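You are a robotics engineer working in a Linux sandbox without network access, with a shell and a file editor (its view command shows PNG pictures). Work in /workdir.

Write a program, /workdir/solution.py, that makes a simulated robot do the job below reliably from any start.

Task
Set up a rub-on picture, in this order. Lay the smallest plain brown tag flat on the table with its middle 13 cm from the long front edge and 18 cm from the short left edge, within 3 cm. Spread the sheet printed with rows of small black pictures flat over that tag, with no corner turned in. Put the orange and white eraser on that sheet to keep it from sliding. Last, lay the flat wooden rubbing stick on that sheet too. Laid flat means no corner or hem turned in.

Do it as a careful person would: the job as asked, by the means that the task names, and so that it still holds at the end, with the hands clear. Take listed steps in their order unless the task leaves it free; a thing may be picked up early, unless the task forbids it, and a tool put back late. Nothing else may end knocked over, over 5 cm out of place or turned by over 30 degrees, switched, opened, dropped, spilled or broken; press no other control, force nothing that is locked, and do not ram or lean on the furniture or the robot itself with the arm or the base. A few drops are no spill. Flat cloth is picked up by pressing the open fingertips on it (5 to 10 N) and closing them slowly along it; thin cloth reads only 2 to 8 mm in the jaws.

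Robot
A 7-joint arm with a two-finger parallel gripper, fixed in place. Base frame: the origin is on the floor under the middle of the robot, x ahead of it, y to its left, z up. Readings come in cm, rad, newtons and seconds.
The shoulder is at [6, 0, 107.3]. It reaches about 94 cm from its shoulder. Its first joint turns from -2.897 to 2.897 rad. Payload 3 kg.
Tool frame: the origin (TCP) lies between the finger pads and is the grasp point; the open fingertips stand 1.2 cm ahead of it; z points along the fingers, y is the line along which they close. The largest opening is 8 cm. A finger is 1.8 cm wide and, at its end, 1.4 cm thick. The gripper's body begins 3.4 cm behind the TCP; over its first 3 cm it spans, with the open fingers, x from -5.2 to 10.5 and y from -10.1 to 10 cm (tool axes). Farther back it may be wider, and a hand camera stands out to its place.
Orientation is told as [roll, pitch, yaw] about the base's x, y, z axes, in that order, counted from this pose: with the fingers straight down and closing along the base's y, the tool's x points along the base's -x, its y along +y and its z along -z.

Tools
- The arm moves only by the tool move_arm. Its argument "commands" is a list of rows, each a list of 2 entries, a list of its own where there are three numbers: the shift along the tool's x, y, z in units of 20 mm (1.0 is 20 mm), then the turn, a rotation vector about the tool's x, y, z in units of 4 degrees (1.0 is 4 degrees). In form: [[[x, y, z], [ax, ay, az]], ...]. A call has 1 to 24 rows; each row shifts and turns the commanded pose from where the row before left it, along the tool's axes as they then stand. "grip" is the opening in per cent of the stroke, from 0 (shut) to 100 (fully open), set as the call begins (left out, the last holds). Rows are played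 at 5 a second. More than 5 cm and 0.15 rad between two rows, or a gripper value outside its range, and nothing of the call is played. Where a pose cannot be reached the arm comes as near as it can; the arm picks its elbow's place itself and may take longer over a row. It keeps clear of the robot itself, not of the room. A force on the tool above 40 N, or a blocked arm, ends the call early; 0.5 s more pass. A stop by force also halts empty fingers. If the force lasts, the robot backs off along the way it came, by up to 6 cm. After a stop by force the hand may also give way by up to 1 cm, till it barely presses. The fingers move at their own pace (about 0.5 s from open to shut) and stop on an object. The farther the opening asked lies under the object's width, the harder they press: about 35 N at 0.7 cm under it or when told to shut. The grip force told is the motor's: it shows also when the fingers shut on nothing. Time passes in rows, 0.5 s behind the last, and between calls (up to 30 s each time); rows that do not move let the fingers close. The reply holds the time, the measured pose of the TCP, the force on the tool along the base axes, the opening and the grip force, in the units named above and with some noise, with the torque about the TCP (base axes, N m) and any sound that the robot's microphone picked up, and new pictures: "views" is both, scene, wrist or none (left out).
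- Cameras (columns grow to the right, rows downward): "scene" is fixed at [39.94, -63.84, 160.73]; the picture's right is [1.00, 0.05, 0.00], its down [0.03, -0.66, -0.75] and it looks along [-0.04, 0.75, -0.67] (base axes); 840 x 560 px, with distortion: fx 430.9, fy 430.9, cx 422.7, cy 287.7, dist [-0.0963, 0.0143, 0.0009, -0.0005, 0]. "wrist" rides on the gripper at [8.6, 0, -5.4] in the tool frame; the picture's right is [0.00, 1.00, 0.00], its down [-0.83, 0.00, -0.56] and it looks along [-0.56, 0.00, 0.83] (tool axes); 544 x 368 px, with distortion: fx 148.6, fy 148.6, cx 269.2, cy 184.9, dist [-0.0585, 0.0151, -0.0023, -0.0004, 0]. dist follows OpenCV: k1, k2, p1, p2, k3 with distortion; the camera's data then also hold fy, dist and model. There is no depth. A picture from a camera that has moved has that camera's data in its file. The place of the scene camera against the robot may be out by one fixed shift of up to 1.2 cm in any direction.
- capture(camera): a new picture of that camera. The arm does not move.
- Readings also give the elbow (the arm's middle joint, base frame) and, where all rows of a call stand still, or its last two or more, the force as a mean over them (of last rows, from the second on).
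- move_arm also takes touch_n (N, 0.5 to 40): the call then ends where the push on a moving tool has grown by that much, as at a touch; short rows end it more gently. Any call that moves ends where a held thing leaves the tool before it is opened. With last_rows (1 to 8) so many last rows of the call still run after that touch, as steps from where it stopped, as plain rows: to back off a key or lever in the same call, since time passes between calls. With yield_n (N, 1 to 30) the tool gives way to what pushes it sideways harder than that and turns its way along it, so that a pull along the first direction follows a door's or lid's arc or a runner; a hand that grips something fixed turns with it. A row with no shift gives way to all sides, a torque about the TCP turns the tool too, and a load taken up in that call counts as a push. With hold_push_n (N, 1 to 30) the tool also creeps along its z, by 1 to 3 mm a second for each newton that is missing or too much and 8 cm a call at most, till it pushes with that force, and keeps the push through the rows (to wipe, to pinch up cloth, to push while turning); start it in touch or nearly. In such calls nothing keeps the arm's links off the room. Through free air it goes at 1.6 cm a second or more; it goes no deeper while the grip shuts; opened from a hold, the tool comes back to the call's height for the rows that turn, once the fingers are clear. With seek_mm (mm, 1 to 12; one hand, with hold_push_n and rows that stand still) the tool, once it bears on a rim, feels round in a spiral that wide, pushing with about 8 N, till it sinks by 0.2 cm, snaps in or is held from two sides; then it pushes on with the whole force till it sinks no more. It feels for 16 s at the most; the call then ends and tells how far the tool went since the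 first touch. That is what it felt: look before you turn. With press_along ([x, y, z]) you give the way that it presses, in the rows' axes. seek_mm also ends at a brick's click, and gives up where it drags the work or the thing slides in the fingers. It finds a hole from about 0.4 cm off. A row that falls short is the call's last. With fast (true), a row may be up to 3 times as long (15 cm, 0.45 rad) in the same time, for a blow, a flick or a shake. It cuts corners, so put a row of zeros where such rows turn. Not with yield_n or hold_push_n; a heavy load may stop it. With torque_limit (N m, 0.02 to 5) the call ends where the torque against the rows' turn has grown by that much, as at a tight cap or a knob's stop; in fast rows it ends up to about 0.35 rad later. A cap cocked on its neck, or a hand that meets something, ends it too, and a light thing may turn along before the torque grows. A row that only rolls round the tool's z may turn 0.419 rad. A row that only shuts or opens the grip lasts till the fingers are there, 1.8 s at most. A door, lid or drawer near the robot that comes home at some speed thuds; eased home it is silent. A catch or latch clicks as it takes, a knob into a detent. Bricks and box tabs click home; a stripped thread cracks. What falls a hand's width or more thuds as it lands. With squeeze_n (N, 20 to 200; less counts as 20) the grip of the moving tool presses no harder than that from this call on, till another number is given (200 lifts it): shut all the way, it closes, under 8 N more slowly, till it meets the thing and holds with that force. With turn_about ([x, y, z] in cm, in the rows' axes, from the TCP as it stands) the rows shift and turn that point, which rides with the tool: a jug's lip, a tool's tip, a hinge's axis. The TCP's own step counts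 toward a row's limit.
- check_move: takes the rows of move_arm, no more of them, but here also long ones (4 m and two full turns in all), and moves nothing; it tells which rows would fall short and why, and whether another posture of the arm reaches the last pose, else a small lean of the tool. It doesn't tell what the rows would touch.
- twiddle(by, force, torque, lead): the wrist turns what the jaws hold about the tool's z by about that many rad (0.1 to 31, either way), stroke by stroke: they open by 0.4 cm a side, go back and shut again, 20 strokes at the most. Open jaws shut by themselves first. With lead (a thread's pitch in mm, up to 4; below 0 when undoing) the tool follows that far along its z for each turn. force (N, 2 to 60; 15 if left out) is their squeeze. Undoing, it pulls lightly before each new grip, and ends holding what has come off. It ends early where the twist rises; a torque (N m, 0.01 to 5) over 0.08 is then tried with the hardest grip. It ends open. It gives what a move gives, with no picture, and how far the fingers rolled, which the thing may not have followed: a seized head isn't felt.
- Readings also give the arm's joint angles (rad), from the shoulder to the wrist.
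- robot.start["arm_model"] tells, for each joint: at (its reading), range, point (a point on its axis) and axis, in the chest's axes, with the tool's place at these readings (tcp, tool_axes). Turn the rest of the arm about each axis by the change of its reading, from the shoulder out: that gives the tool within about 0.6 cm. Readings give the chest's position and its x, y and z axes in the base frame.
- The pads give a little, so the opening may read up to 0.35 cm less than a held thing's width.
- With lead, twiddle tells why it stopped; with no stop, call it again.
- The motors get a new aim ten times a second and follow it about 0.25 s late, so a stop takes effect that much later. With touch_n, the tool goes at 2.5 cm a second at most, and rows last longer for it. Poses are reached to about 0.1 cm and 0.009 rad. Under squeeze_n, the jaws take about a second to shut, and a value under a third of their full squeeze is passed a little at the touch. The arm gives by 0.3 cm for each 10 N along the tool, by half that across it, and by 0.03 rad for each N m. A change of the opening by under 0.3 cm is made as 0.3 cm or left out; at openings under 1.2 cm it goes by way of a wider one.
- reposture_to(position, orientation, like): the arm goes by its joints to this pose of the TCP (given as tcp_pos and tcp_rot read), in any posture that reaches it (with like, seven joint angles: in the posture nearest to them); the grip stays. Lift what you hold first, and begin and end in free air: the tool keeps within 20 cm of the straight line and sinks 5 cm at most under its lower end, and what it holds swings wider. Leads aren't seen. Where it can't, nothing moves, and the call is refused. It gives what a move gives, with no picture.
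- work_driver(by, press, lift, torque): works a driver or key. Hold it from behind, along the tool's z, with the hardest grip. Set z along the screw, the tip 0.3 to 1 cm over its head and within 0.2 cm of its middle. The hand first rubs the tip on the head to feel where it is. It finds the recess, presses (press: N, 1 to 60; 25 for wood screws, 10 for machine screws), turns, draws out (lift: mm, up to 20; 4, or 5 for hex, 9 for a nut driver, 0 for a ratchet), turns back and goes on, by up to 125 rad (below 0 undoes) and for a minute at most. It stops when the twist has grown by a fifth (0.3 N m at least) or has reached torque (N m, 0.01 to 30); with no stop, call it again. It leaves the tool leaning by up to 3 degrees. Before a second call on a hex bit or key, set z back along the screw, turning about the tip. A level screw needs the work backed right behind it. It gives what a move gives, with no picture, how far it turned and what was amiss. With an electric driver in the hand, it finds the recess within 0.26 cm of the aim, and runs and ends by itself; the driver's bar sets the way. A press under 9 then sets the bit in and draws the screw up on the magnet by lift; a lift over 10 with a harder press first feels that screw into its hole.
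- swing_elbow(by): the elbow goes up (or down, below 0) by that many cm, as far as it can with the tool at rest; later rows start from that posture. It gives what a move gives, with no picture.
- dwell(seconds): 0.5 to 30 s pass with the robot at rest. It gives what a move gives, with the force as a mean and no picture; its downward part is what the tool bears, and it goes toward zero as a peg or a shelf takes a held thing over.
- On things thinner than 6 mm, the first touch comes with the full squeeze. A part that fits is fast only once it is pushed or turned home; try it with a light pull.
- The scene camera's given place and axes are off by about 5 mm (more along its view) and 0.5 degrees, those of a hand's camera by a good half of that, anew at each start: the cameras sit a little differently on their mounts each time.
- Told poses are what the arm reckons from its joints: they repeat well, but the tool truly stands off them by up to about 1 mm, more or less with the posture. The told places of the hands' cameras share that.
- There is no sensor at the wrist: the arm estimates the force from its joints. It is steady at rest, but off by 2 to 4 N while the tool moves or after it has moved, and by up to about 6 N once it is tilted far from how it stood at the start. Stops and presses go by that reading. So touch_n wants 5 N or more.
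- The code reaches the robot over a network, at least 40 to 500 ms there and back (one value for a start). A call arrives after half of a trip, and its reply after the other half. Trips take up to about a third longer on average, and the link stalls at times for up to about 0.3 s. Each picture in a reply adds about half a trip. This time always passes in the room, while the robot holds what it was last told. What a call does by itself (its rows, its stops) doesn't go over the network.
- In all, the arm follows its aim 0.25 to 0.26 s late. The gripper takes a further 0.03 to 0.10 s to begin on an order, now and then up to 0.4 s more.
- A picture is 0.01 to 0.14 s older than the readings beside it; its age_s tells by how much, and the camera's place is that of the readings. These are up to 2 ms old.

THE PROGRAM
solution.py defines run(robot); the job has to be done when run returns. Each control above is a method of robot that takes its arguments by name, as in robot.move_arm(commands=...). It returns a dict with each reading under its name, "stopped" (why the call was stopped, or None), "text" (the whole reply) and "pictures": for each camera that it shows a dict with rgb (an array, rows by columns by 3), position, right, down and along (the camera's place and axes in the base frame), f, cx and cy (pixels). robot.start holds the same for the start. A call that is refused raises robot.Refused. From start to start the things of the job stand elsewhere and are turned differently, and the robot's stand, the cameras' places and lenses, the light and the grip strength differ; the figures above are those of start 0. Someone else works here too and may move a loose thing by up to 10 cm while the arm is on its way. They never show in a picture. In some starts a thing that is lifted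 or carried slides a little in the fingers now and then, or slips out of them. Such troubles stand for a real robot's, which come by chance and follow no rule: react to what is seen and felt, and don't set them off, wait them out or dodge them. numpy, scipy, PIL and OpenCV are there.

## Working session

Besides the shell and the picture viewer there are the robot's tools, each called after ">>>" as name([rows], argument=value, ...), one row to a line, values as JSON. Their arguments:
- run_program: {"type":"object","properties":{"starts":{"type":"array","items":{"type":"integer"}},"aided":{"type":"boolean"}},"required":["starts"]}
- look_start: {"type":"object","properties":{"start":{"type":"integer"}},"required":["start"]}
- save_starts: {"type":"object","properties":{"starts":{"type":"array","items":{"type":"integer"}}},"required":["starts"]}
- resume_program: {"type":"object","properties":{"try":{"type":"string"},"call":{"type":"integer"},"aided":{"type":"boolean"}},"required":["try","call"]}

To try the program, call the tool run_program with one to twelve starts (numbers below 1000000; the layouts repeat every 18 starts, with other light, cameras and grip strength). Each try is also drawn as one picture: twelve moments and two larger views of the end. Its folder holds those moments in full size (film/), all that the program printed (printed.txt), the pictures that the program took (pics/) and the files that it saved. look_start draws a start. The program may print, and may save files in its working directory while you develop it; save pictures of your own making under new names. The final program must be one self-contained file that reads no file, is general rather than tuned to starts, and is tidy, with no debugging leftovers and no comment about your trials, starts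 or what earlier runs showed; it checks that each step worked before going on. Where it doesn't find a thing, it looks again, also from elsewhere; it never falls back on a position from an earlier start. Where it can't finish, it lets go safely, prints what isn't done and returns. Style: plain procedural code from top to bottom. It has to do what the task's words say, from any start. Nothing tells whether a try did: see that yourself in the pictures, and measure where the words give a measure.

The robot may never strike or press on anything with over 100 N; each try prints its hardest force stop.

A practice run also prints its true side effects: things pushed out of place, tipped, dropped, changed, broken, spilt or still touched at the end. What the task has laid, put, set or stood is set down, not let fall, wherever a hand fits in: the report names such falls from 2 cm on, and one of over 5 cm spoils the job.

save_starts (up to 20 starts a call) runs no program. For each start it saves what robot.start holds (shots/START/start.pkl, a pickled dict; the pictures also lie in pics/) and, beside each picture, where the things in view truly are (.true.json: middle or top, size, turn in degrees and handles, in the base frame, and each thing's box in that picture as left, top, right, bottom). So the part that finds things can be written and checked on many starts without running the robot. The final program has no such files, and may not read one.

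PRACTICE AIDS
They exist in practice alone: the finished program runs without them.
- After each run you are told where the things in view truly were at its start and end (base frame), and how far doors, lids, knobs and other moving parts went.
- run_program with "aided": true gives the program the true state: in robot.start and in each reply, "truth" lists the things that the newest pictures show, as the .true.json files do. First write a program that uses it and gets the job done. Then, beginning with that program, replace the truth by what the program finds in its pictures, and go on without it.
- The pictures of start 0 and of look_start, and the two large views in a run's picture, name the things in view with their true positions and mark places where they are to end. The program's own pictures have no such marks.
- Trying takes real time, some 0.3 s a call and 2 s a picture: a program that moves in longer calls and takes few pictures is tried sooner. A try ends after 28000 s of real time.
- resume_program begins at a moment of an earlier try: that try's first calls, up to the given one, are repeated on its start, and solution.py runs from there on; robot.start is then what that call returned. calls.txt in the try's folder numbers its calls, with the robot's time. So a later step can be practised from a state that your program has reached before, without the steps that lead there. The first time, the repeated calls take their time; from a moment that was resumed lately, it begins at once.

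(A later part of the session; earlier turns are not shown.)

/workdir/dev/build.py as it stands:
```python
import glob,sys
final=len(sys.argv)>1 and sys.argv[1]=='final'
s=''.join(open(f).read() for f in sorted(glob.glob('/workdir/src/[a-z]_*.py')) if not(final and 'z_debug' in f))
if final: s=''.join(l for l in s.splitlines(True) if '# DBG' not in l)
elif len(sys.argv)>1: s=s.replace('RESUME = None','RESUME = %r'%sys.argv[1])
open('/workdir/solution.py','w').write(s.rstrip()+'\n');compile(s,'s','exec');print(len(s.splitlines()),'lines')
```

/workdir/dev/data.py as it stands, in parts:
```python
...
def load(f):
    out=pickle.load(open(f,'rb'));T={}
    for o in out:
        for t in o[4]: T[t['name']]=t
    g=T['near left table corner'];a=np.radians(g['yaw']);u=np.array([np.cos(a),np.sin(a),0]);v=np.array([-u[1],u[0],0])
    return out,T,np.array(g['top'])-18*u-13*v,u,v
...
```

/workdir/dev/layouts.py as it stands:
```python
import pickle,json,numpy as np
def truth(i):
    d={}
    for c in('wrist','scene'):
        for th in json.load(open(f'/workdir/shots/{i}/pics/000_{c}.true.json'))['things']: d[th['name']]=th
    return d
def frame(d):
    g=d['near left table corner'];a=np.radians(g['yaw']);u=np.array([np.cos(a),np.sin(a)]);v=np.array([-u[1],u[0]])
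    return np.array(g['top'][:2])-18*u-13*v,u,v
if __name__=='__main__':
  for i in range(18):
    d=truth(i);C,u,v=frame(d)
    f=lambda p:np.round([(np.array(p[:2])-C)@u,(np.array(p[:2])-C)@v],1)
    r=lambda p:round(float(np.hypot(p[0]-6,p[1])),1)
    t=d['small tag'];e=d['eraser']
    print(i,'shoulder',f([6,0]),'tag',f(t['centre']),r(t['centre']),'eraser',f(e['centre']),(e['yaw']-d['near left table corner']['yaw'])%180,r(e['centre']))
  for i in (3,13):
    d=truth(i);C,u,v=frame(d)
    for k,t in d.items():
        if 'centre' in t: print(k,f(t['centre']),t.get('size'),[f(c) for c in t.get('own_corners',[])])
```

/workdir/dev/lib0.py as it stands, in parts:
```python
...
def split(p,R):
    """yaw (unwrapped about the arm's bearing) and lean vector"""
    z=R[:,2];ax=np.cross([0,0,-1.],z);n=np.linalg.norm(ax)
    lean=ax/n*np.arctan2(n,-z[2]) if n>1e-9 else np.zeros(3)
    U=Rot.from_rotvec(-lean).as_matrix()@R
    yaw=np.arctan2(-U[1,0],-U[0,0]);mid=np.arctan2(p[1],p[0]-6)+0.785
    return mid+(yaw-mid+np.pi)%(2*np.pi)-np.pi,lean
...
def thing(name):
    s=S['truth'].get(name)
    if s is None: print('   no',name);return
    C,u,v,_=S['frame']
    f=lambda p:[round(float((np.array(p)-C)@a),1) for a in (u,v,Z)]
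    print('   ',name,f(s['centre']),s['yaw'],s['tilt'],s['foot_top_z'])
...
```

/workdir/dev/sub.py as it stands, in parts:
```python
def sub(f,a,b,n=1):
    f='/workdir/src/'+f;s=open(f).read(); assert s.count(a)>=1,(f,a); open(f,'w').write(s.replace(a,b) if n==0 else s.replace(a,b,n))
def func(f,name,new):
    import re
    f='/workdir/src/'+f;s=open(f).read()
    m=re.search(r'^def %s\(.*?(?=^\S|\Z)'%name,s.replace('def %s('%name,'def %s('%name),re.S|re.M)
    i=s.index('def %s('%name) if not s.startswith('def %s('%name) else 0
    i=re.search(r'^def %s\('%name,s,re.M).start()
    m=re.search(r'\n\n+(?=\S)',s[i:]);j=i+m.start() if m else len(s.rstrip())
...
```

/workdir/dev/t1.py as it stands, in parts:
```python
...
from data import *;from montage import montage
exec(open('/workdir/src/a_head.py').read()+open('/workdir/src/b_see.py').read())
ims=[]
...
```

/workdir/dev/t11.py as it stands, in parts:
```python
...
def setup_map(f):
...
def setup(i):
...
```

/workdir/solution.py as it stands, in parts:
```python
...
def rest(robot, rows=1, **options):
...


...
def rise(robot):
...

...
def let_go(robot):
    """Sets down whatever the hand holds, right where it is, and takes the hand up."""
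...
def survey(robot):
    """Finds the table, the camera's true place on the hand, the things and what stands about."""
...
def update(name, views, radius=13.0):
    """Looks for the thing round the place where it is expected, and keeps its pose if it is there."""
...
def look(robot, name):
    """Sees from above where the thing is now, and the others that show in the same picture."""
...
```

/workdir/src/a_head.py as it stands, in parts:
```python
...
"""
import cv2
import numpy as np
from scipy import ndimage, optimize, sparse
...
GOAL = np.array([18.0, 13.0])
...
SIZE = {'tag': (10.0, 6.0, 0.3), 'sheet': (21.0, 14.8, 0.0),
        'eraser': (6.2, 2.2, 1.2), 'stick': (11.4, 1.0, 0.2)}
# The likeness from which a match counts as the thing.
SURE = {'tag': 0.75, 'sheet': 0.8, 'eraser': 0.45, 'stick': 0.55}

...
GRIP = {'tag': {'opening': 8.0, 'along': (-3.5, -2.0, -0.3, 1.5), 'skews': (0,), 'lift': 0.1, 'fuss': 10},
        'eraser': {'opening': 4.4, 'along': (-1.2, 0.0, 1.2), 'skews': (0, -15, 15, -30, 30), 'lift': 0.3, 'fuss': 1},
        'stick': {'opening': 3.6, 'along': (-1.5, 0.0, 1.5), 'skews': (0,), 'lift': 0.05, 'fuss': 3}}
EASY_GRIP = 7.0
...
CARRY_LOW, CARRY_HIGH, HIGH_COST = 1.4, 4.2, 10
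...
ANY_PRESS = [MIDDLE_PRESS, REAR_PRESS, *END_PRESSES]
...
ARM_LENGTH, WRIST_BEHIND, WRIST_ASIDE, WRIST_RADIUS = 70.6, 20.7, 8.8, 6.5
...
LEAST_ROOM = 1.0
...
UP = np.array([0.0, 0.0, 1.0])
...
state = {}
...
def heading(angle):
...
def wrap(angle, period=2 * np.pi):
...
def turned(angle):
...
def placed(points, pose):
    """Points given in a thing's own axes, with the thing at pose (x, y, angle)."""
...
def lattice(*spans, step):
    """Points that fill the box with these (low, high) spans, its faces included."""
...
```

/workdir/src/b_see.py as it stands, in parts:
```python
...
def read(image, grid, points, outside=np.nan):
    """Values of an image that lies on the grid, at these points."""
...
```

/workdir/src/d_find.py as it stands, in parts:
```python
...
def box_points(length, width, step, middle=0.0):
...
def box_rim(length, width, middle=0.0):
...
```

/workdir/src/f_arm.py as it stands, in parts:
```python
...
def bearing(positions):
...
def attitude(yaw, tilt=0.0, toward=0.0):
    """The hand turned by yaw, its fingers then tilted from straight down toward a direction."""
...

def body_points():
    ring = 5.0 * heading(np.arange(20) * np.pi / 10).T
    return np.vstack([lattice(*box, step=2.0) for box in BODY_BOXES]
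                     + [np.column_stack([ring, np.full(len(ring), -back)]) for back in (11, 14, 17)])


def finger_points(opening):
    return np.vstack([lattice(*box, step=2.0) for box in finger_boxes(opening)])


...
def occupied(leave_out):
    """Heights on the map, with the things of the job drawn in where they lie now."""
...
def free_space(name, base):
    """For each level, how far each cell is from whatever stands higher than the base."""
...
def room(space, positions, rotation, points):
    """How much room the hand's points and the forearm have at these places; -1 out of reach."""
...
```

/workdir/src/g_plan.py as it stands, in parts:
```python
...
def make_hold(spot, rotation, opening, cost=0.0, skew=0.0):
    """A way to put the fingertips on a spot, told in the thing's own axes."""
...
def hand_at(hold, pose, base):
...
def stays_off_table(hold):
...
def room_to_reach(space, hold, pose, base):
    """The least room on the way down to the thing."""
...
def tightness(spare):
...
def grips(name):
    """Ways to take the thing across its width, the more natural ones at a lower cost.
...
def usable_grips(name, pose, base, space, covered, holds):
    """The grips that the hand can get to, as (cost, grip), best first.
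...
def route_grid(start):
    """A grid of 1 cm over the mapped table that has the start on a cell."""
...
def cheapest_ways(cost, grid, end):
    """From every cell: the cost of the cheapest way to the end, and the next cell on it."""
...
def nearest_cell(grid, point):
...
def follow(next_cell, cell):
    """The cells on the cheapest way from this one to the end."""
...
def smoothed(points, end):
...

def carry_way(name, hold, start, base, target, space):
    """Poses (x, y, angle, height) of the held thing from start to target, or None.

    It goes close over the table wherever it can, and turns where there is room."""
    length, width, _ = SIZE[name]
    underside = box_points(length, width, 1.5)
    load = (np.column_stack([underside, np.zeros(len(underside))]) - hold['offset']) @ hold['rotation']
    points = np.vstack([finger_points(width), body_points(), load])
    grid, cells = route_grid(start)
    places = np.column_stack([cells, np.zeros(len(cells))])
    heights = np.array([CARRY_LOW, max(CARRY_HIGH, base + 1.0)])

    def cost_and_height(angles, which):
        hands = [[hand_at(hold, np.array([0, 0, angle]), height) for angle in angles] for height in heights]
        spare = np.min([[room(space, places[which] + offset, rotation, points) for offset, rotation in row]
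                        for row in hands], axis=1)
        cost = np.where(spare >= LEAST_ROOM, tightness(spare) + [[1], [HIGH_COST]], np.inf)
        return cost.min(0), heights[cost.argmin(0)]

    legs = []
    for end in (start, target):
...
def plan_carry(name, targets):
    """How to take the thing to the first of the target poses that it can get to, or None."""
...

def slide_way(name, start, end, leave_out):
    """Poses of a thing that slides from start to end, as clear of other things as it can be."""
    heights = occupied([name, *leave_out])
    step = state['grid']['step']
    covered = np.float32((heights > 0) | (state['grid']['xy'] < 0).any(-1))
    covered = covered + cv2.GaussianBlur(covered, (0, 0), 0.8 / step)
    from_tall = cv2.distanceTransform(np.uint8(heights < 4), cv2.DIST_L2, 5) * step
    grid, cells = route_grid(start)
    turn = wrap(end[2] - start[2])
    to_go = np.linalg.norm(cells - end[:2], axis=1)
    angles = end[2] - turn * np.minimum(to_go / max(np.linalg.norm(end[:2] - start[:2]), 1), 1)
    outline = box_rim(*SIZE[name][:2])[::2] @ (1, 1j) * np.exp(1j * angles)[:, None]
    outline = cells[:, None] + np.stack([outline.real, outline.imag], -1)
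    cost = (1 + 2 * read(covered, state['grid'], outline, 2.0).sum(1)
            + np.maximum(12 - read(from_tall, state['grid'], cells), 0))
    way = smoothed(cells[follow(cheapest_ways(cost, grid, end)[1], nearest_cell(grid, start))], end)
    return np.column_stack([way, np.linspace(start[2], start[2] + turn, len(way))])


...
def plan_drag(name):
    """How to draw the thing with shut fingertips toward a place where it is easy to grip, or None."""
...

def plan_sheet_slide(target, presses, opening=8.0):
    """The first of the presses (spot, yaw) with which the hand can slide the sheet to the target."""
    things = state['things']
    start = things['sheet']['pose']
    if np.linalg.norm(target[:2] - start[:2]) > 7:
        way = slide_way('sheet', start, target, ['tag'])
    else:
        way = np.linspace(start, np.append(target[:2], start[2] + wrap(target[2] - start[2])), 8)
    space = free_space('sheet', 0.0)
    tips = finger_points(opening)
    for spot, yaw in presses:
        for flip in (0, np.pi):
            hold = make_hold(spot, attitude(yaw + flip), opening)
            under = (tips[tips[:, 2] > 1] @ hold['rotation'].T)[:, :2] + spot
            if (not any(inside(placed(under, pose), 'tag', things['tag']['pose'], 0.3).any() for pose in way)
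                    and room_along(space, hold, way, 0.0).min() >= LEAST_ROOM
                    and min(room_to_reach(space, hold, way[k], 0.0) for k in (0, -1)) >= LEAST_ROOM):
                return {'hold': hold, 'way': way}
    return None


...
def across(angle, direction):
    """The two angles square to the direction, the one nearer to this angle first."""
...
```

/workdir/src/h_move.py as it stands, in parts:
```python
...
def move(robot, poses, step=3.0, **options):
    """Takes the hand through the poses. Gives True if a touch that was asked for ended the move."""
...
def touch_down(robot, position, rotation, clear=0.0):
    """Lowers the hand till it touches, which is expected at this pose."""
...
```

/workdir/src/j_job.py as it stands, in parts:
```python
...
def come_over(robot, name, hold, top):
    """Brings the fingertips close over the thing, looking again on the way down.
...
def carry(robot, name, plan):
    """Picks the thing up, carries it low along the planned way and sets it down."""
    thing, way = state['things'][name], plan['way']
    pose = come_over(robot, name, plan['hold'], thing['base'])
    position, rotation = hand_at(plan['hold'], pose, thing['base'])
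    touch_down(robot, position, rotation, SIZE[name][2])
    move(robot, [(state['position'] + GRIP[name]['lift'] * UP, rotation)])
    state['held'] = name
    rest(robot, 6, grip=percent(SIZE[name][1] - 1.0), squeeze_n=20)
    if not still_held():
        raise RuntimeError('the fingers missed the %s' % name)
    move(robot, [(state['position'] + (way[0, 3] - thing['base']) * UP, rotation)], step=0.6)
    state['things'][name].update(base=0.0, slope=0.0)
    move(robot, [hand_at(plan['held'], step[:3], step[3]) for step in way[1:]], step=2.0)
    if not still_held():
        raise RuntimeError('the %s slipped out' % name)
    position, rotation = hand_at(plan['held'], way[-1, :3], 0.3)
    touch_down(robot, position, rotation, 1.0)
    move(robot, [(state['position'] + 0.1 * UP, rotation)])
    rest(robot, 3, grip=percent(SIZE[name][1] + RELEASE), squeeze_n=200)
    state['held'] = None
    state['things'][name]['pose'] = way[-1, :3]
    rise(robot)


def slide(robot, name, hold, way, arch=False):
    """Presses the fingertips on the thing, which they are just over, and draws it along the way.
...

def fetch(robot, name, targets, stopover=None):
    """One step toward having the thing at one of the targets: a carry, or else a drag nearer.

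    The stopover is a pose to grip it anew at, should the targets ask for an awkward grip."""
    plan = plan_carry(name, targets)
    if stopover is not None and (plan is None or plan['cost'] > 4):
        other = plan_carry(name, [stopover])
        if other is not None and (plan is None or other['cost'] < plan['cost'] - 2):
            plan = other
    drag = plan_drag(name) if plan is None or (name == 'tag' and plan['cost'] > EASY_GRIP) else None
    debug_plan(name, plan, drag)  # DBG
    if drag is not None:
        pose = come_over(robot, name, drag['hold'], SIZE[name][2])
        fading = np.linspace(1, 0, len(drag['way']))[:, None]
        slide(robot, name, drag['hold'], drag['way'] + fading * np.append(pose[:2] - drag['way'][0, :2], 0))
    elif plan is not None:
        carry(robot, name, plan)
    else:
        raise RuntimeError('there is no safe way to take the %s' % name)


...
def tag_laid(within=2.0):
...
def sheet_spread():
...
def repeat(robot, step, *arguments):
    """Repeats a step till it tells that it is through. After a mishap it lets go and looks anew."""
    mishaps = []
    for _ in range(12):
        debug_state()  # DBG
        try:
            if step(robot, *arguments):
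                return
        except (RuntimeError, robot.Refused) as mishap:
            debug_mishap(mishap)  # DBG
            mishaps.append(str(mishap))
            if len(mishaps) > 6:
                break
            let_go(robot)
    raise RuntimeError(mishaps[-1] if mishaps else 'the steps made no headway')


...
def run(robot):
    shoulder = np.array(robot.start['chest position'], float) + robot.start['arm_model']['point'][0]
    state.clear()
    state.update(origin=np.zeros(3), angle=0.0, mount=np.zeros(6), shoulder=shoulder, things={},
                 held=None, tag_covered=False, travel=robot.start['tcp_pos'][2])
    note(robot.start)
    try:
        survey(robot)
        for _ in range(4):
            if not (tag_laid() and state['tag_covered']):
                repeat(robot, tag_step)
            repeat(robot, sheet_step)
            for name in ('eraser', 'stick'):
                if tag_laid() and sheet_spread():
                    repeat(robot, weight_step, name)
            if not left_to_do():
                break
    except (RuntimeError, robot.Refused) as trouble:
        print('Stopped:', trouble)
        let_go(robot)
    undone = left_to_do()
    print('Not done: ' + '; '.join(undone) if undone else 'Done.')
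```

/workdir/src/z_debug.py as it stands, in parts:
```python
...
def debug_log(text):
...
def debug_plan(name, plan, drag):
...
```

View /workdir/dev/m.png

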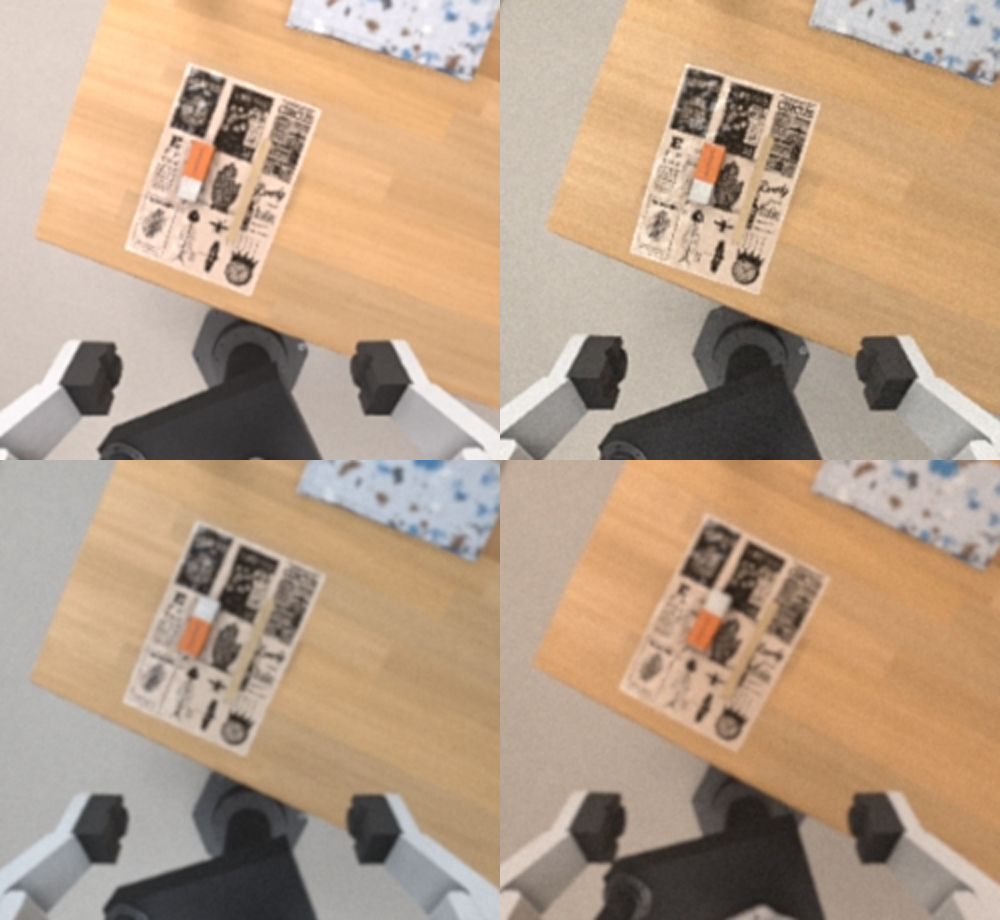

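```bash
cd /workdir; python - <<'E'
import sys;sys.path.insert(0,'dev')
from sub import *
sub('g_plan.py','''def carry_way(''','''def trespass(name, heights, cells, angles):
    """How much of the thing's outline is over other things or the table's edge at these places."""
    covered = np.float32((heights > 0) | (state['grid']['xy'] < 0.5).any(-1))
    covered = covered + cv2.GaussianBlur(covered, (0, 0), 0.8 / state['grid']['step'])
    rim = box_rim(*SIZE[name][:2])[::2] @ (1, 1j) * np.exp(1j * np.reshape(angles, (-1, 1)))
    return read(covered, state['grid'], cells[:, None] + np.stack([rim.real, rim.imag], -1), 2.0).sum(1)


def carry_way(''')
sub('g_plan.py',"It goes close over the table wherever it can,","It goes close over the bare table wherever it can,")
sub('g_plan.py',"""        return cost.min(0), heights[cost.argmin(0)]
""","""        over_things = np.mean([trespass(name, others, cells[which], angle) for angle in angles], axis=0)
        return cost.min(0) + 0.2 * over_things, heights[cost.argmin(0)]
""")
sub('g_plan.py',"""    heights = np.array([CARRY_LOW, max(CARRY_HIGH, base + 1.0)])
""","""    heights = np.array([CARRY_LOW, max(CARRY_HIGH, base + 1.0)])
    others = occupied([name])
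""")
func('g_plan.py','slide_way','''
def slide_way(name, start, end, leave_out):
    """Poses of a thing that slides from start to end, as clear of other things as it can be."""
    heights = occupied([name, *leave_out])
    from_tall = cv2.distanceTransform(np.uint8(heights < 4), cv2.DIST_L2, 5) * state['grid']['step']
    grid, cells = route_grid(start)
    turn = wrap(end[2] - start[2])
    to_go = np.linalg.norm(cells - end[:2], axis=1)
    angles = end[2] - turn * np.minimum(to_go / max(np.linalg.norm(end[:2] - start[:2]), 1), 1)
    cost = 1 + 2 * trespass(name, heights, cells, angles) + np.maximum(12 - read(from_tall, state['grid'], cells), 0)
    way = smoothed(cells[follow(cheapest_ways(cost, grid, end)[1], nearest_cell(grid, start))], end)
    return np.column_stack([way, np.linspace(start[2], start[2] + turn, len(way))])
''')
sub('a_head.py',"'stick': 0.55}","'stick': 0.45}")
sub('j_job.py',"""    move(robot, [(state['position'] + (way[0, 3] - thing['base']) * UP, rotation)], step=0.6)
""","""    held = dict(plan['held'], offset=plan['held']['offset'] + (state['position'] - position) * UP)
    move(robot, [(state['position'] + (way[0, 3] - thing['base']) * UP, rotation)], step=0.6)
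""")
sub('j_job.py',"hand_at(plan['held'], step[:3], step[3])","hand_at(held, step[:3], step[3])")
sub('j_job.py',"""    position, rotation = hand_at(plan['held'], way[-1, :3], 0.3)
    touch_down(robot, position, rotation, 1.0)""","""    position, rotation = hand_at(held, way[-1, :3], 0.3)
    touch_down(robot, position, rotation, 1.0)""")
sub('j_job.py',"for _ in range(12):","for _ in range(25):")
sub('j_job.py',"if len(mishaps) > 6:","if len(mishaps) > 12:")
sub('z_debug.py',"> 420","> 600")
E
python dev/build.py
cat > dev/t12.py <<'E'
exec(open('/workdir/dev/t11.py').read().split("if __name__")[0])
def free(name,pose,margin=0.0):
    H=occupied([name]);g=state['grid']
    pts=placed(box_points(*SIZE[name][:2],0.5),pose)
    return (pts>0.3).all() and read(H,g,pts,1.0).max()<=(0.35 if ONFLAT else 0.0)
def tag_sim():
    s='';T=np.array([18,13,0.])
    for k in range(6):
        pose=state['things']['tag']['pose']
        if np.allclose(pose,T): return s
        half=np.append(GOAL, pose[2] + wrap(T[2] - pose[2]) / 2)
        plan,drag=plan_fetch('tag',[T],half)
        if drag is not None:
            s+=' | drag(%s) -> %s'%(plan and round(plan['cost'],1),drag['way'][-1][:2]);state['things']['tag']['pose']=drag['way'][-1]
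        elif plan is not None:
            w=plan['way'];s+=' | grip c%.1f h%.1f to %.0f'%(plan['cost'],w[:,3].max(),np.degrees(w[-1,2]));state['things']['tag']['pose']=w[-1,:3]*1
            state['things']['tag']['pose'][2]=wrap(w[-1,2])
        else: return s+' FAIL'
    return s+' LOOP'
ONFLAT=int(sys.argv[2]);rng=np.random.default_rng(int(sys.argv[1]))
setup_map(FILES[5])
for n in range(int(sys.argv[3])):
    i=rng.integers(18);setup(i);p0=state['things']['tag']['pose']
    for _ in range(100):
        p=p0+np.append(rng.uniform(3,10)*heading(rng.uniform(0,6.28)),rng.uniform(-.4,.4))
        if free('tag',p): break
    state['things']['tag']['pose']=p
    print(i,p[:2],int(np.degrees(p[2])),tag_sim(),flush=True)
E
python - <<'E'
import sys;sys.path.insert(0,'/workdir/dev')
from sub import *
func('j_job.py','fetch','''
def fetch(robot, name, targets, stopover=None):
    """One step toward having the thing at one of the targets: a carry, or else a drag nearer."""
    plan, drag = plan_fetch(name, targets, stopover)
    debug_plan(name, plan, drag)  # DBG
    if drag is not None:
        pose = come_over(robot, name, drag['hold'], SIZE[name][2])
        fading = np.linspace(1, 0, len(drag['way']))[:, None]
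        slide(robot, name, drag['hold'], drag['way'] + fading * np.append(pose[:2] - drag['way'][0, :2], 0))
    elif plan is not None:
        carry(robot, name, plan)
    else:
        raise RuntimeError('there is no safe way to take the %s' % name)
''')
sub('g_plan.py','''def plan_sheet_slide(''','''def plan_fetch(name, targets, stopover):
    """The plan for a carry, and for a drag where the carry is awkward; either may be None.

    The stopover is a pose to grip the thing anew at, should the targets ask for an awkward grip."""
    plan = plan_carry(name, targets)
    if stopover is not None and (plan is None or plan['cost'] > 4):
        other = plan_carry(name, [stopover])
        if other is not None and (plan is None or other['cost'] < plan['cost'] - 2):
            plan = other
    awkward = plan is None or (name == 'tag' and plan['cost'] > EASY_GRIP)
    return plan, plan_drag(name) if awkward else None


def plan_sheet_slide(''')
E
cd /workdir; python dev/build.py; (python dev/t12.py 1 0 50 > /tmp/a.txt 2>&1 &) ; timeout 560 python dev/t12.py 2 0 50 > /tmp/b.txt 2>&1; sleep 5; cat /tmp/a.txt /tmp/b.txt | wc -l;  cat /tmp/a.txt /tmp/b.txt | grep "FAIL\|LOOP\|Error\|c[1-9][0-9]\."
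```

```text
1493 lines
1499 lines
100
14 [12.  49.2] 74  FAIL
14 [12.2 48.7] 67  FAIL
11 [20.2 54.4] 89  FAIL
7 [16.5 59.9] 78  FAIL
16 [18.6 61.4] 111  FAIL
12 [14.1 49. ] 105  | drag(None) -> [14. 47.] FAIL
3 [15.1 59.5] 102  FAIL
11 [11.5 47.9] 98  FAIL
11 [13.5 51.3] 104  FAIL
5 [11.9 51. ] 97  FAIL
14 [10.6 48.1] 69  FAIL
14 [15.9 50. ] 92  | drag(None) -> [14.9 47.9] FAIL
5 [10.8 55.1] 99  FAIL
11 [11.3 49.1] 93  FAIL
17 [20.5 48.5] 76  | drag(None) -> [15.8 46.5] FAIL
12 [ 9.4 47.1] 97  FAIL
11 [14.3 50.6] 74  FAIL
11 [13.  50.5] 104  FAIL
12 [10.1 46.3] 83  FAIL
14 [ 8.9 50.7] 71  FAIL
```

```bash
cd /workdir; grep "see tag" runs/014_start3/log.txt | head -6; cat > dev/t13.py <<'E'
exec(open('/workdir/dev/t11.py').read().split("if __name__")[0])
import re
for i in range(18):
    setup(i);print(i,state['shoulder'],state['things']['tag']['pose'][:2],'%.1f'%np.linalg.norm(state['things']['tag']['pose'][:2]-state['shoulder'][:2]), '%.1f'%np.linalg.norm(state['things']['eraser']['pose'][:2]-state['shoulder'][:2]))
R=[]
for l in open('/tmp/a.txt').readlines()+open('/tmp/b.txt').readlines():
    m=re.match(r'(\d+) \[\s*([\d.]+)\s+([\d.]+)\s*\]',l);setup(int(m[1]));p=np.array([float(m[2]),float(m[3])])
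    R.append((round(float(np.linalg.norm(p-state['shoulder'][:2])),1),l.strip()[:100]))
for r in sorted(R)[-32:]: print(r)
E
python dev/t13.py
```

```text
    see tag (16.4 52.3 90) b0.0 s1.19 truth (16.2 52.3 90)
    see tag (16.4 52.4 90) b0.0 s1.16 truth (16.2 52.3 90)
    see tag (16.4 52.4 90) b0.0 s1.27 truth (16.2 52.3 90)
    see tag (20.3 49.2 88) b0.0 s1.07 truth (20.2 49.1 89)
    see tag (20.4 49.2 90) b0.0 s1.12 truth (20.2 49.1 89)
    see tag (20.4 49.1 89) b0.0 s1.18 truth (20.2 49.1 89)
0 [ 44.3 -24.8  17.3] [10.2 26.6] 61.6 57.3
1 [ 44.3 -24.8  17.3] [15.6 45.4] 75.8 63.9
2 [ 49.3 -29.7  17.3] [ 9.7 26.2] 68.5 64.9
3 [ 49.3 -29.7  17.3] [16.8 52.5] 88.4 72.0
4 [ 44.2 -34.7  17.3] [15.2 43.8] 83.7 64.6
5 [ 45.  -33.   17.3] [15.6 49.3] 87.4 69.4
6 [ 44.2 -34.7  17.3] [13.9 33.6] 74.8 72.2
7 [ 49.3 -29.7  17.3] [16.1 50. ] 86.3 53.4
8 [ 49.3 -29.7  17.3] [14.6 29.7] 68.8 83.5
9 [ 44.3 -24.8  17.3] [14.  48.5] 79.3 68.2
10 [ 49.3 -29.7  17.3] [16.3 24.9] 63.8 59.1
11 [ 49.3 -34.8  17.3] [14.5 46.5] 88.4 75.4
12 [ 49.3 -34.8  17.3] [14.9 39. ] 81.4 66.1
13 [ 44.3 -24.8  17.3] [ 9.8 27. ] 62.2 69.4
14 [ 54.3 -34.7  17.3] [13.1 42.5] 87.5 65.4
15 [ 45.  -28.   17.3] [16.1 48.4] 81.7 62.1
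16 [ 49.3 -29.7  17.3] [14.6 56. ] 92.4 57.1
17 [ 54.3 -34.7  17.3] [13.5 42.6] 87.4 67.6
(87.1, '16 [21.5 52.8] 83  | grip c6.8 h1.4 to 0')
(87.9, '16 [17.1 52.1] 84  | grip c4.6 h1.4 to 0')
(88.3, '11 [18.  47.8] 112  | grip c4.3 h1.4 to 0')
(88.3, '11 [18.9 48.1] 88  | drag(7.2) -> [13.9 31.1] | grip c2.1 h1.4 to 0')
(88.3, '15 [17.4 55.9] 103  | grip c4.3 h1.4 to 0')
(89.0, '16 [16.2 52.9] 74  | drag(7.2) -> [15.2 47.9] | grip c4.3 h1.4 to 0')
(89.6, '11 [19.1 49.6] 94  | grip c6.5 h1.4 to 0')
(89.8, '17 [20.5 48.5] 76  | drag(None) -> [15.8 46.5] FAIL')
(90.1, '12 [10.1 46.3] 83  FAIL')
(90.1, '5 [20.5 53.7] 95  | drag(None) -> [16.  48.7] | drag(None) -> [14.  29.7] | grip c1.2 h1.4 to 0')
(90.3, '5 [11.9 51. ] 97  FAIL')
(90.9, '11 [11.5 47.9] 98  FAIL')
(90.9, '12 [14.1 49. ] 105  | drag(None) -> [14. 47.] FAIL')
(90.9, '5 [12.8 52. ] 86  | drag(None) -> [13.7 50. ] | drag(None) -> [13.7 31. ] | grip c2.1 h1.4 to 0')
(91.1, '12 [ 9.4 47.1] 97  FAIL')
(91.1, '16 [19.4 56.4] 107  | grip c6.6 h1.4 to 0')
(92.1, '11 [11.3 49.1] 93  FAIL')
(92.3, '11 [14.3 50.6] 74  FAIL')
(92.7, '11 [13.  50.5] 104  FAIL')
(92.7, '7 [17.6 57.4] 110  | grip c6.7 h1.4 to 0')
(93.0, '14 [15.9 50. ] 92  | drag(None) -> [14.9 47.9] FAIL')
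(93.0, '7 [13.7 56.2] 85  | drag(None) -> [13.7 54.2] | drag(9.7) -> [13.7 51.2] | drag(7.3) -> [13.7 46.2] ')
(93.2, '11 [13.5 51.3] 104  FAIL')
(93.4, '14 [12.2 48.7] 67  FAIL')
(93.6, '14 [10.6 48.1] 69  FAIL')
(93.8, '11 [20.2 54.4] 89  FAIL')
(94.0, '14 [12.  49.2] 74  FAIL')
(94.5, '5 [10.8 55.1] 99  FAIL')
(95.4, '7 [16.5 59.9] 78  FAIL')
(95.5, '3 [15.1 59.5] 102  FAIL')
(96.1, '16 [18.6 61.4] 111  FAIL')
(96.7, '14 [ 8.9 50.7] 71  FAIL')
```

```bash
cd /workdir; python - <<'E'
import sys;sys.path.insert(0,'/workdir/dev')
from sub import *
func('g_plan.py','plan_drag','''
def drag_way(name, space):
    """The way toward the tag's spot, as far as to where the thing is easy to grip."""
    pose = state['things'][name]['pose']
    way = slide_way(name, pose, np.append(GOAL, pose[2]), [])
    covered = np.float32(occupied([name]) > 0.1)
    holds = [hold for hold in grips(name) if hold['cost'] < EASY_GRIP - 1]
    for count in range(4, len(way), 2):
        options = usable_grips(name, way[count], 0.0, space, covered, holds)
        if options and options[0][0] < EASY_GRIP - 1:
            return way[:count + 2]
    return way


def plan_drag(name):
    """How to draw the thing with shut fingertips toward a place where it is easy to grip, or None."""
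    pose, base = state['things'][name]['pose'], state['things'][name]['base']
    length, width, thickness = SIZE[name]
    if base > 0.5 or np.linalg.norm(pose[:2] - GOAL) < 5:
        return None
    space = free_space(name, 0.0)
    way = drag_way(name, space)
    shifts = np.column_stack([way[:, :2] - pose[:2], np.zeros(len(way))])
    along, aside = length / 2 - 0.9, max(width / 2 - 1.0, 0)
    spots = lattice((-along, along), (-aside, aside), step=2.1)
    spots = np.column_stack([spots, np.zeros(len(spots))])[np.abs(spots[:, 1]) + spots[:, 0] < along + 1]
    leans = [(0, 0)] + [(tilt, veer) for tilt in range(6, 43, 6) for veer in (-20, 0, 20, 40)]
    best, most = None, -np.inf
    for tilt, veer in leans:
        for yaw in np.radians(np.arange(0, 360, 12)):
            lean = attitude(yaw, np.radians(tilt), bearing(pose) - pose[2] + np.radians(veer))
            middle = make_hold((0, 0), lean, 0.0, tilt / 10)
            if len(way) - middle['cost'] < most or not stays_off_table(middle):
                continue
            position, rotation = hand_at(middle, pose, thickness)
            usable = room(space, position + spots @ turned(pose[2]).T, rotation, middle['points']) >= LEAST_ROOM
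            for spot in spots[usable]:
                hold = dict(middle, offset=middle['offset'] + spot)
                spare = room(space, hand_at(hold, pose, thickness)[0] + shifts, rotation, hold['points'])
                count = int(np.argmax(np.append(spare, -1) < LEAST_ROOM))
                worth = count - hold['cost'] - 0.15 * spot @ spot - tightness(spare[:max(count, 1)].min())
                if count > 2 and worth > most and all(room_to_reach(space, hold, way[k], thickness) >= LEAST_ROOM
                                                      for k in (0, count - 1)):
                    best, most = {'hold': hold, 'way': way[:count]}, worth
    return best
''')
sub('f_arm.py','''def body_points():''','''@functools.cache
def body_points():''')
sub('f_arm.py','''def finger_points(''','''@functools.cache
def finger_points(''')
sub('a_head.py','import cv2\n','import functools\n\nimport cv2\n')
E
cat > dev/t14.py <<'E'
exec(open('/workdir/dev/t12.py').read().split("ONFLAT=int")[0])
import re
setup_map(FILES[5])
L=[l for l in open('/tmp/a.txt').readlines()+open('/tmp/b.txt').readlines() if 'FAIL' in l]
for l in L[int(sys.argv[1])::2]:
    m=re.match(r'(\d+) \[\s*([\d.]+)\s+([\d.]+)\s*\] (\d+)',l);setup(int(m[1]));p=np.array([float(m[2]),float(m[3]),np.radians(float(m[4]))])
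    state['things']['tag']['pose']=p;t=time.time()
    print(m[1],p[:2],m[4],'%.1f'%np.linalg.norm(p[:2]-state['shoulder'][:2]),tag_sim(),'%.0fs'%(time.time()-t),flush=True)
E
(python dev/t14.py 0 > /tmp/c.txt 2>&1 &) ; python dev/t14.py 1 > /tmp/d.txt 2>&1; sleep 15; cat /tmp/c.txt /tmp/d.txt
```

```text
14 [12.  49.2] 74 94.0  FAIL 1s
11 [20.2 54.4] 89 93.8  | drag(None) -> [16.3 50.4] | drag(None) -> [15.2 47.4] | drag(None) -> [14.2 30.4] | grip c1.6 h1.4 to 0 3s
16 [18.6 61.4] 111 96.1  FAIL 0s
3 [15.1 59.5] 102 95.5  FAIL 1s
11 [13.5 51.3] 104 93.2  FAIL 1s
14 [10.6 48.1] 69 93.6  FAIL 1s
5 [10.8 55.1] 99 94.5  FAIL 1s
17 [20.5 48.5] 76 89.8  | drag(None) -> [13.5 30.5] | grip c3.3 h1.4 to 0 2s
11 [14.3 50.6] 74 92.3  | drag(None) -> [14.3 48.6] | drag(None) -> [13.3 29.6] | grip c2.1 h1.4 to 0 2s
12 [10.1 46.3] 83 90.1  | drag(None) -> [14.1 31.3] | grip c3.0 h1.4 to 0 1s
14 [12.2 48.7] 67 93.4  FAIL 1s
7 [16.5 59.9] 78 95.4  FAIL 1s
12 [14.1 49. ] 105 90.9  | drag(None) -> [14. 47.] | drag(None) -> [14.3 30. ] | grip c3.3 h1.4 to 0 2s
11 [11.5 47.9] 98 90.9  FAIL 1s
5 [11.9 51. ] 97 90.3  | drag(None) -> [13.9 46. ] | drag(None) -> [14. 29.] | grip c1.3 h1.4 to 0 3s
14 [15.9 50. ] 92 93.0  FAIL 1s
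11 [11.3 49.1] 93 92.1  FAIL 1s
12 [ 9.4 47.1] 97 91.1  FAIL 1s
11 [13.  50.5] 104 92.7  FAIL 1s
14 [ 8.9 50.7] 71 96.7  FAIL 1s
```

```bash
cd /workdir; cat > dev/t15.py <<'E'
exec(open('/workdir/dev/t12.py').read().split("ONFLAT=int")[0])
ONFLAT=1;rng=np.random.default_rng(int(sys.argv[2]));name=sys.argv[1]
setup_map(FILES[5])
def sim(name):
    s='';T=state['things']
    for k in range(5):
        if name=='sheet':
            target=np.append(placed((13.9,0),T['tag']['pose']),np.pi/2);T['sheet']['pose'][2]=target[2]+wrap(T['sheet']['pose'][2]-target[2],np.pi)
            pl=plan_sheet_slide(target,ANY_PRESS)
            if pl is None: return 'FAIL'
            H=occupied(['sheet','tag']);return 'ok %s over %.2f'%(pl['hold']['offset'][:2],max((read(H,state['grid'],placed(box_rim(21,14.8),p),1)>0.04).mean() for p in pl['way']))
        sheet,angle=T['sheet']['pose'],T[name]['pose'][2]
        offsets = (2.6, 3.6, -2.6, -3.6) if name == 'eraser' else (-3.3, -4.3, -5.3, 3.3, 4.3, 5.3)
        plan,drag=plan_fetch(name,[np.append(placed((0, offset), sheet), option) for offset in offsets for option in across(angle, sheet[2] + np.pi / 2)],None)
        if drag is not None: s+=' | drag -> %s'%drag['way'][-1][:2];T[name]['pose']=drag['way'][-1]
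        elif plan is not None: return s+' | grip c%.1f h%.1f'%(plan['cost'],plan['way'][:,3].max())
        else: return s+' FAIL'
    return s+' LOOP'
for n in range(int(sys.argv[3])):
    i=rng.integers(18);setup(i);T=state['things'];T['tag']['pose']=np.array([18,13,0.])
    if name!='sheet': T['sheet']['pose']=np.array([18,13,np.pi/2])
    else: T['eraser']['pose']=np.array([60,40,0.]);ONFLAT=0
    if name=='stick': T['eraser']['pose']=np.array([15.4,13,np.pi/2]);T['stick']['base']=0.
    p0=T[name]['pose']
    for _ in range(200):
        p=p0+np.append(rng.uniform(3,13 if name=='stick' else 10)*heading(rng.uniform(0,6.28)),rng.uniform(-.4,.4))
        if free(name,p): break
    else: continue
    T[name]['pose']=p
    print(name,i,p[:2],int(np.degrees(p[2])),sim(name),flush=True)
E
(python dev/t15.py eraser 1 90 > /tmp/c.txt 2>&1 &) ; python dev/t15.py stick 1 40 > /tmp/d.txt 2>&1;python dev/t15.py sheet 1 30 > /tmp/e.txt 2>&1; sleep 40; wc -l /tmp/[cde].txt; cat /tmp/[cd].txt | grep "FAIL\|LOOP\|Error\|drag\|c[1-9][0-9]\."; grep -v "over 0.00" /tmp/e.txt
```

```text
  90 /tmp/c.txt
  40 /tmp/d.txt
  30 /tmp/e.txt
 160 total
eraser 8 [50.2 61.3] 228  FAIL
eraser 8 [38.9 59.7] 205  FAIL
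eraser 8 [52.4 57. ] 189  | drag -> [51.9 60.9] FAIL
stick 17 [65.1 26.7] -10  | drag -> [59.1 29.7] | grip c4.0 h1.4
stick 17 [62.5 28.9] 15  | drag -> [55.5 28.9] | grip c2.9 h1.4
stick 10 [63.1 12. ] -16  | drag -> [54.1 12. ] | grip c1.6 h1.4
stick 15 [67.  30.3] -19  | drag -> [60.  30.3] | grip c2.9 h1.4
stick 7 [65.7  9.7] 11  | drag -> [58.7  9.7] | grip c1.8 h1.4
stick 10 [66.9 29.6] -4  | grip c11.0 h1.4
stick 4 [59.7 11.4] 0  | drag -> [54.7 11.4] | grip c0.9 h1.4
stick 7 [56.9 27.1] 11  | drag -> [51.9 27.1] | grip c0.0 h1.4
stick 7 [64.7 13.4] 4  | drag -> [59.7 11.4] | drag -> [54.7 11.4] | grip c0.9 h1.4
stick 6 [62.4 29. ] -10  | drag -> [57.4 30. ] | grip c0.9 h1.4
```

```bash
cd /workdir; grep "^eraser 8" /tmp/c.txt; python - <<'E'
import numpy as np,cv2
ims=[]
for s in (3,8,11,16):
    H=np.load(f'runs/014_start{s}/heights.npy').astype(np.float32)
    im=cv2.applyColorMap(np.uint8(np.clip(np.sqrt(H/16),0,1)*255),cv2.COLORMAP_TURBO)[::-1]
    im=cv2.resize(im,None,fx=2.2,fy=2.2,interpolation=cv2.INTER_NEAREST)
    for k in range(0,81,10):
        x=int((k+4)/.4*2.2);y=im.shape[0]-x
        cv2.putText(im,str(k),(x,im.shape[0]-4),0,.35,(255,255,255));cv2.putText(im,str(k),(0,y),0,.35,(255,255,255))
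    ims.append(im)
cv2.imwrite('dev/m.png',np.vstack([np.hstack(ims[:2]),np.hstack(ims[2:])]))
E
```

```text
eraser 8 [50.2 61.3] 228  FAIL
eraser 8 [38.9 59.7] 205  FAIL
eraser 8 [43.2 56.6] 230  | grip c8.1 h1.4
eraser 8 [45.7 48.1] 212  | grip c1.0 h1.4
eraser 8 [48.5 47.3] 228  | grip c1.0 h1.4
eraser 8 [52.4 57. ] 189  | drag -> [51.9 60.9] FAIL
eraser 8 [45.4 50.6] 221  | grip c2.1 h1.4
eraser 8 [41.5 46.5] 192  | grip c3.1 h1.4
eraser 8 [51.1 52.2] 206  | grip c4.0 h1.4
eraser 8 [51.4 55.8] 188  | grip c8.5 h1.4
```

View /workdir/dev/m.png

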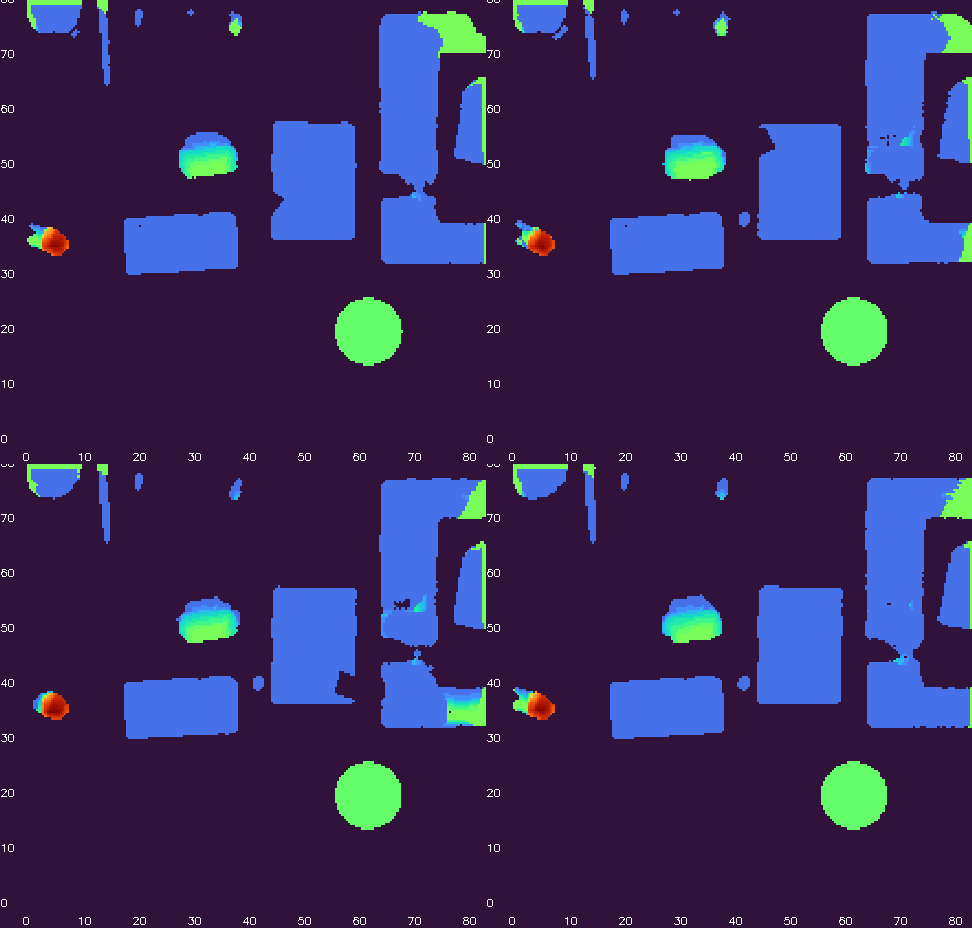

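```bash
cd /workdir; python - <<'E'
import sys;sys.path.insert(0,'/workdir/dev')
from sub import *
sub('g_plan.py',"""    cost = 1 + 2 * trespass(name, heights, cells, angles) + np.maximum(12 - read(from_tall, state['grid'], cells), 0)
""","""    distance = np.linalg.norm(np.vstack([start[:2], cells]) - state['shoulder'][:2], axis=1)
    cost = (1 + 2 * trespass(name, heights, cells, angles) + np.maximum(12 - read(from_tall, state['grid'], cells), 0)
            + 100 * np.maximum(distance[1:] - max(distance[0], ARM_LENGTH), 0))
""")
sub('a_head.py',"'along': (-1.2, 0.0, 1.2)","'along': (-2.0, -1.0, 0.0, 1.0, 2.0)")
sub('j_job.py',"""        survey(robot)
""","""        survey(robot)
        debug_stage(robot, 'tag')  # DBG
""")
sub('j_job.py',"""            repeat(robot, sheet_step)
""","""            debug_stage(robot, 'sheet')  # DBG
            repeat(robot, sheet_step)
""")
sub('j_job.py',"""                if tag_laid() and sheet_spread():
""","""                if tag_laid() and sheet_spread():
                    debug_stage(robot, name)  # DBG
""")
open('src/z_debug.py','a').write('''

STAGES = {}


def debug_drop(robot, name, pose, height=None):
    """Staging: put the thing somewhere awkward."""
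    for _ in range(5):
        look(robot, name)
        if np.linalg.norm(state['things'][name]['pose'][:2] - pose[:2]) < 3 and _:
            return
        try:
            if height is None:
                fetch(robot, name, [pose, pose + (0, 0, np.pi)])
            else:
                plan = plan_carry(name, [np.array([30, 13, 0.]), np.array([30, 13, np.pi])])
                thing = state['things'][name]
                p = come_over(robot, name, plan['hold'], thing['base'])
                position, rotation = hand_at(plan['hold'], p, thing['base'])
                touch_down(robot, position, rotation, 0.2)
                rest(robot, 6, grip=0, squeeze_n=20)
                move(robot, [(state['position'] + 0.5 * UP, rotation)])
                move(robot, [(state['position'] + np.append(pose[:2] - p[:2], 0), turned(pose[2]) @ rotation)], step=2)
                rest(robot, 4, grip=40, squeeze_n=200)
                state['things'][name].update(base=0.0, pose=np.append(state['position'][:2], p[2]))
                rise(robot)
                return
        except RuntimeError as e:
            debug_log('staging: %s' % e)
            let_go(robot)


def debug_stage(robot, phase):
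    if phase in STAGES:
        debug_log('STAGE %s' % phase)
        STAGES.pop(phase)(robot)
        debug_log('STAGED %s' % phase)
''')
E
python dev/build.py; cat >> solution.py <<'E'


STAGES.update(tag=lambda r: debug_drop(r, 'tag', np.array([21., 37, np.pi/2])),
              eraser=lambda r: debug_drop(r, 'eraser', np.array([25.3, 17, 1.2])),
              stick=lambda r: debug_drop(r, 'stick', np.array([54.5, 20.5, 0.1]), 3))
E
```

```text
1556 lines
```

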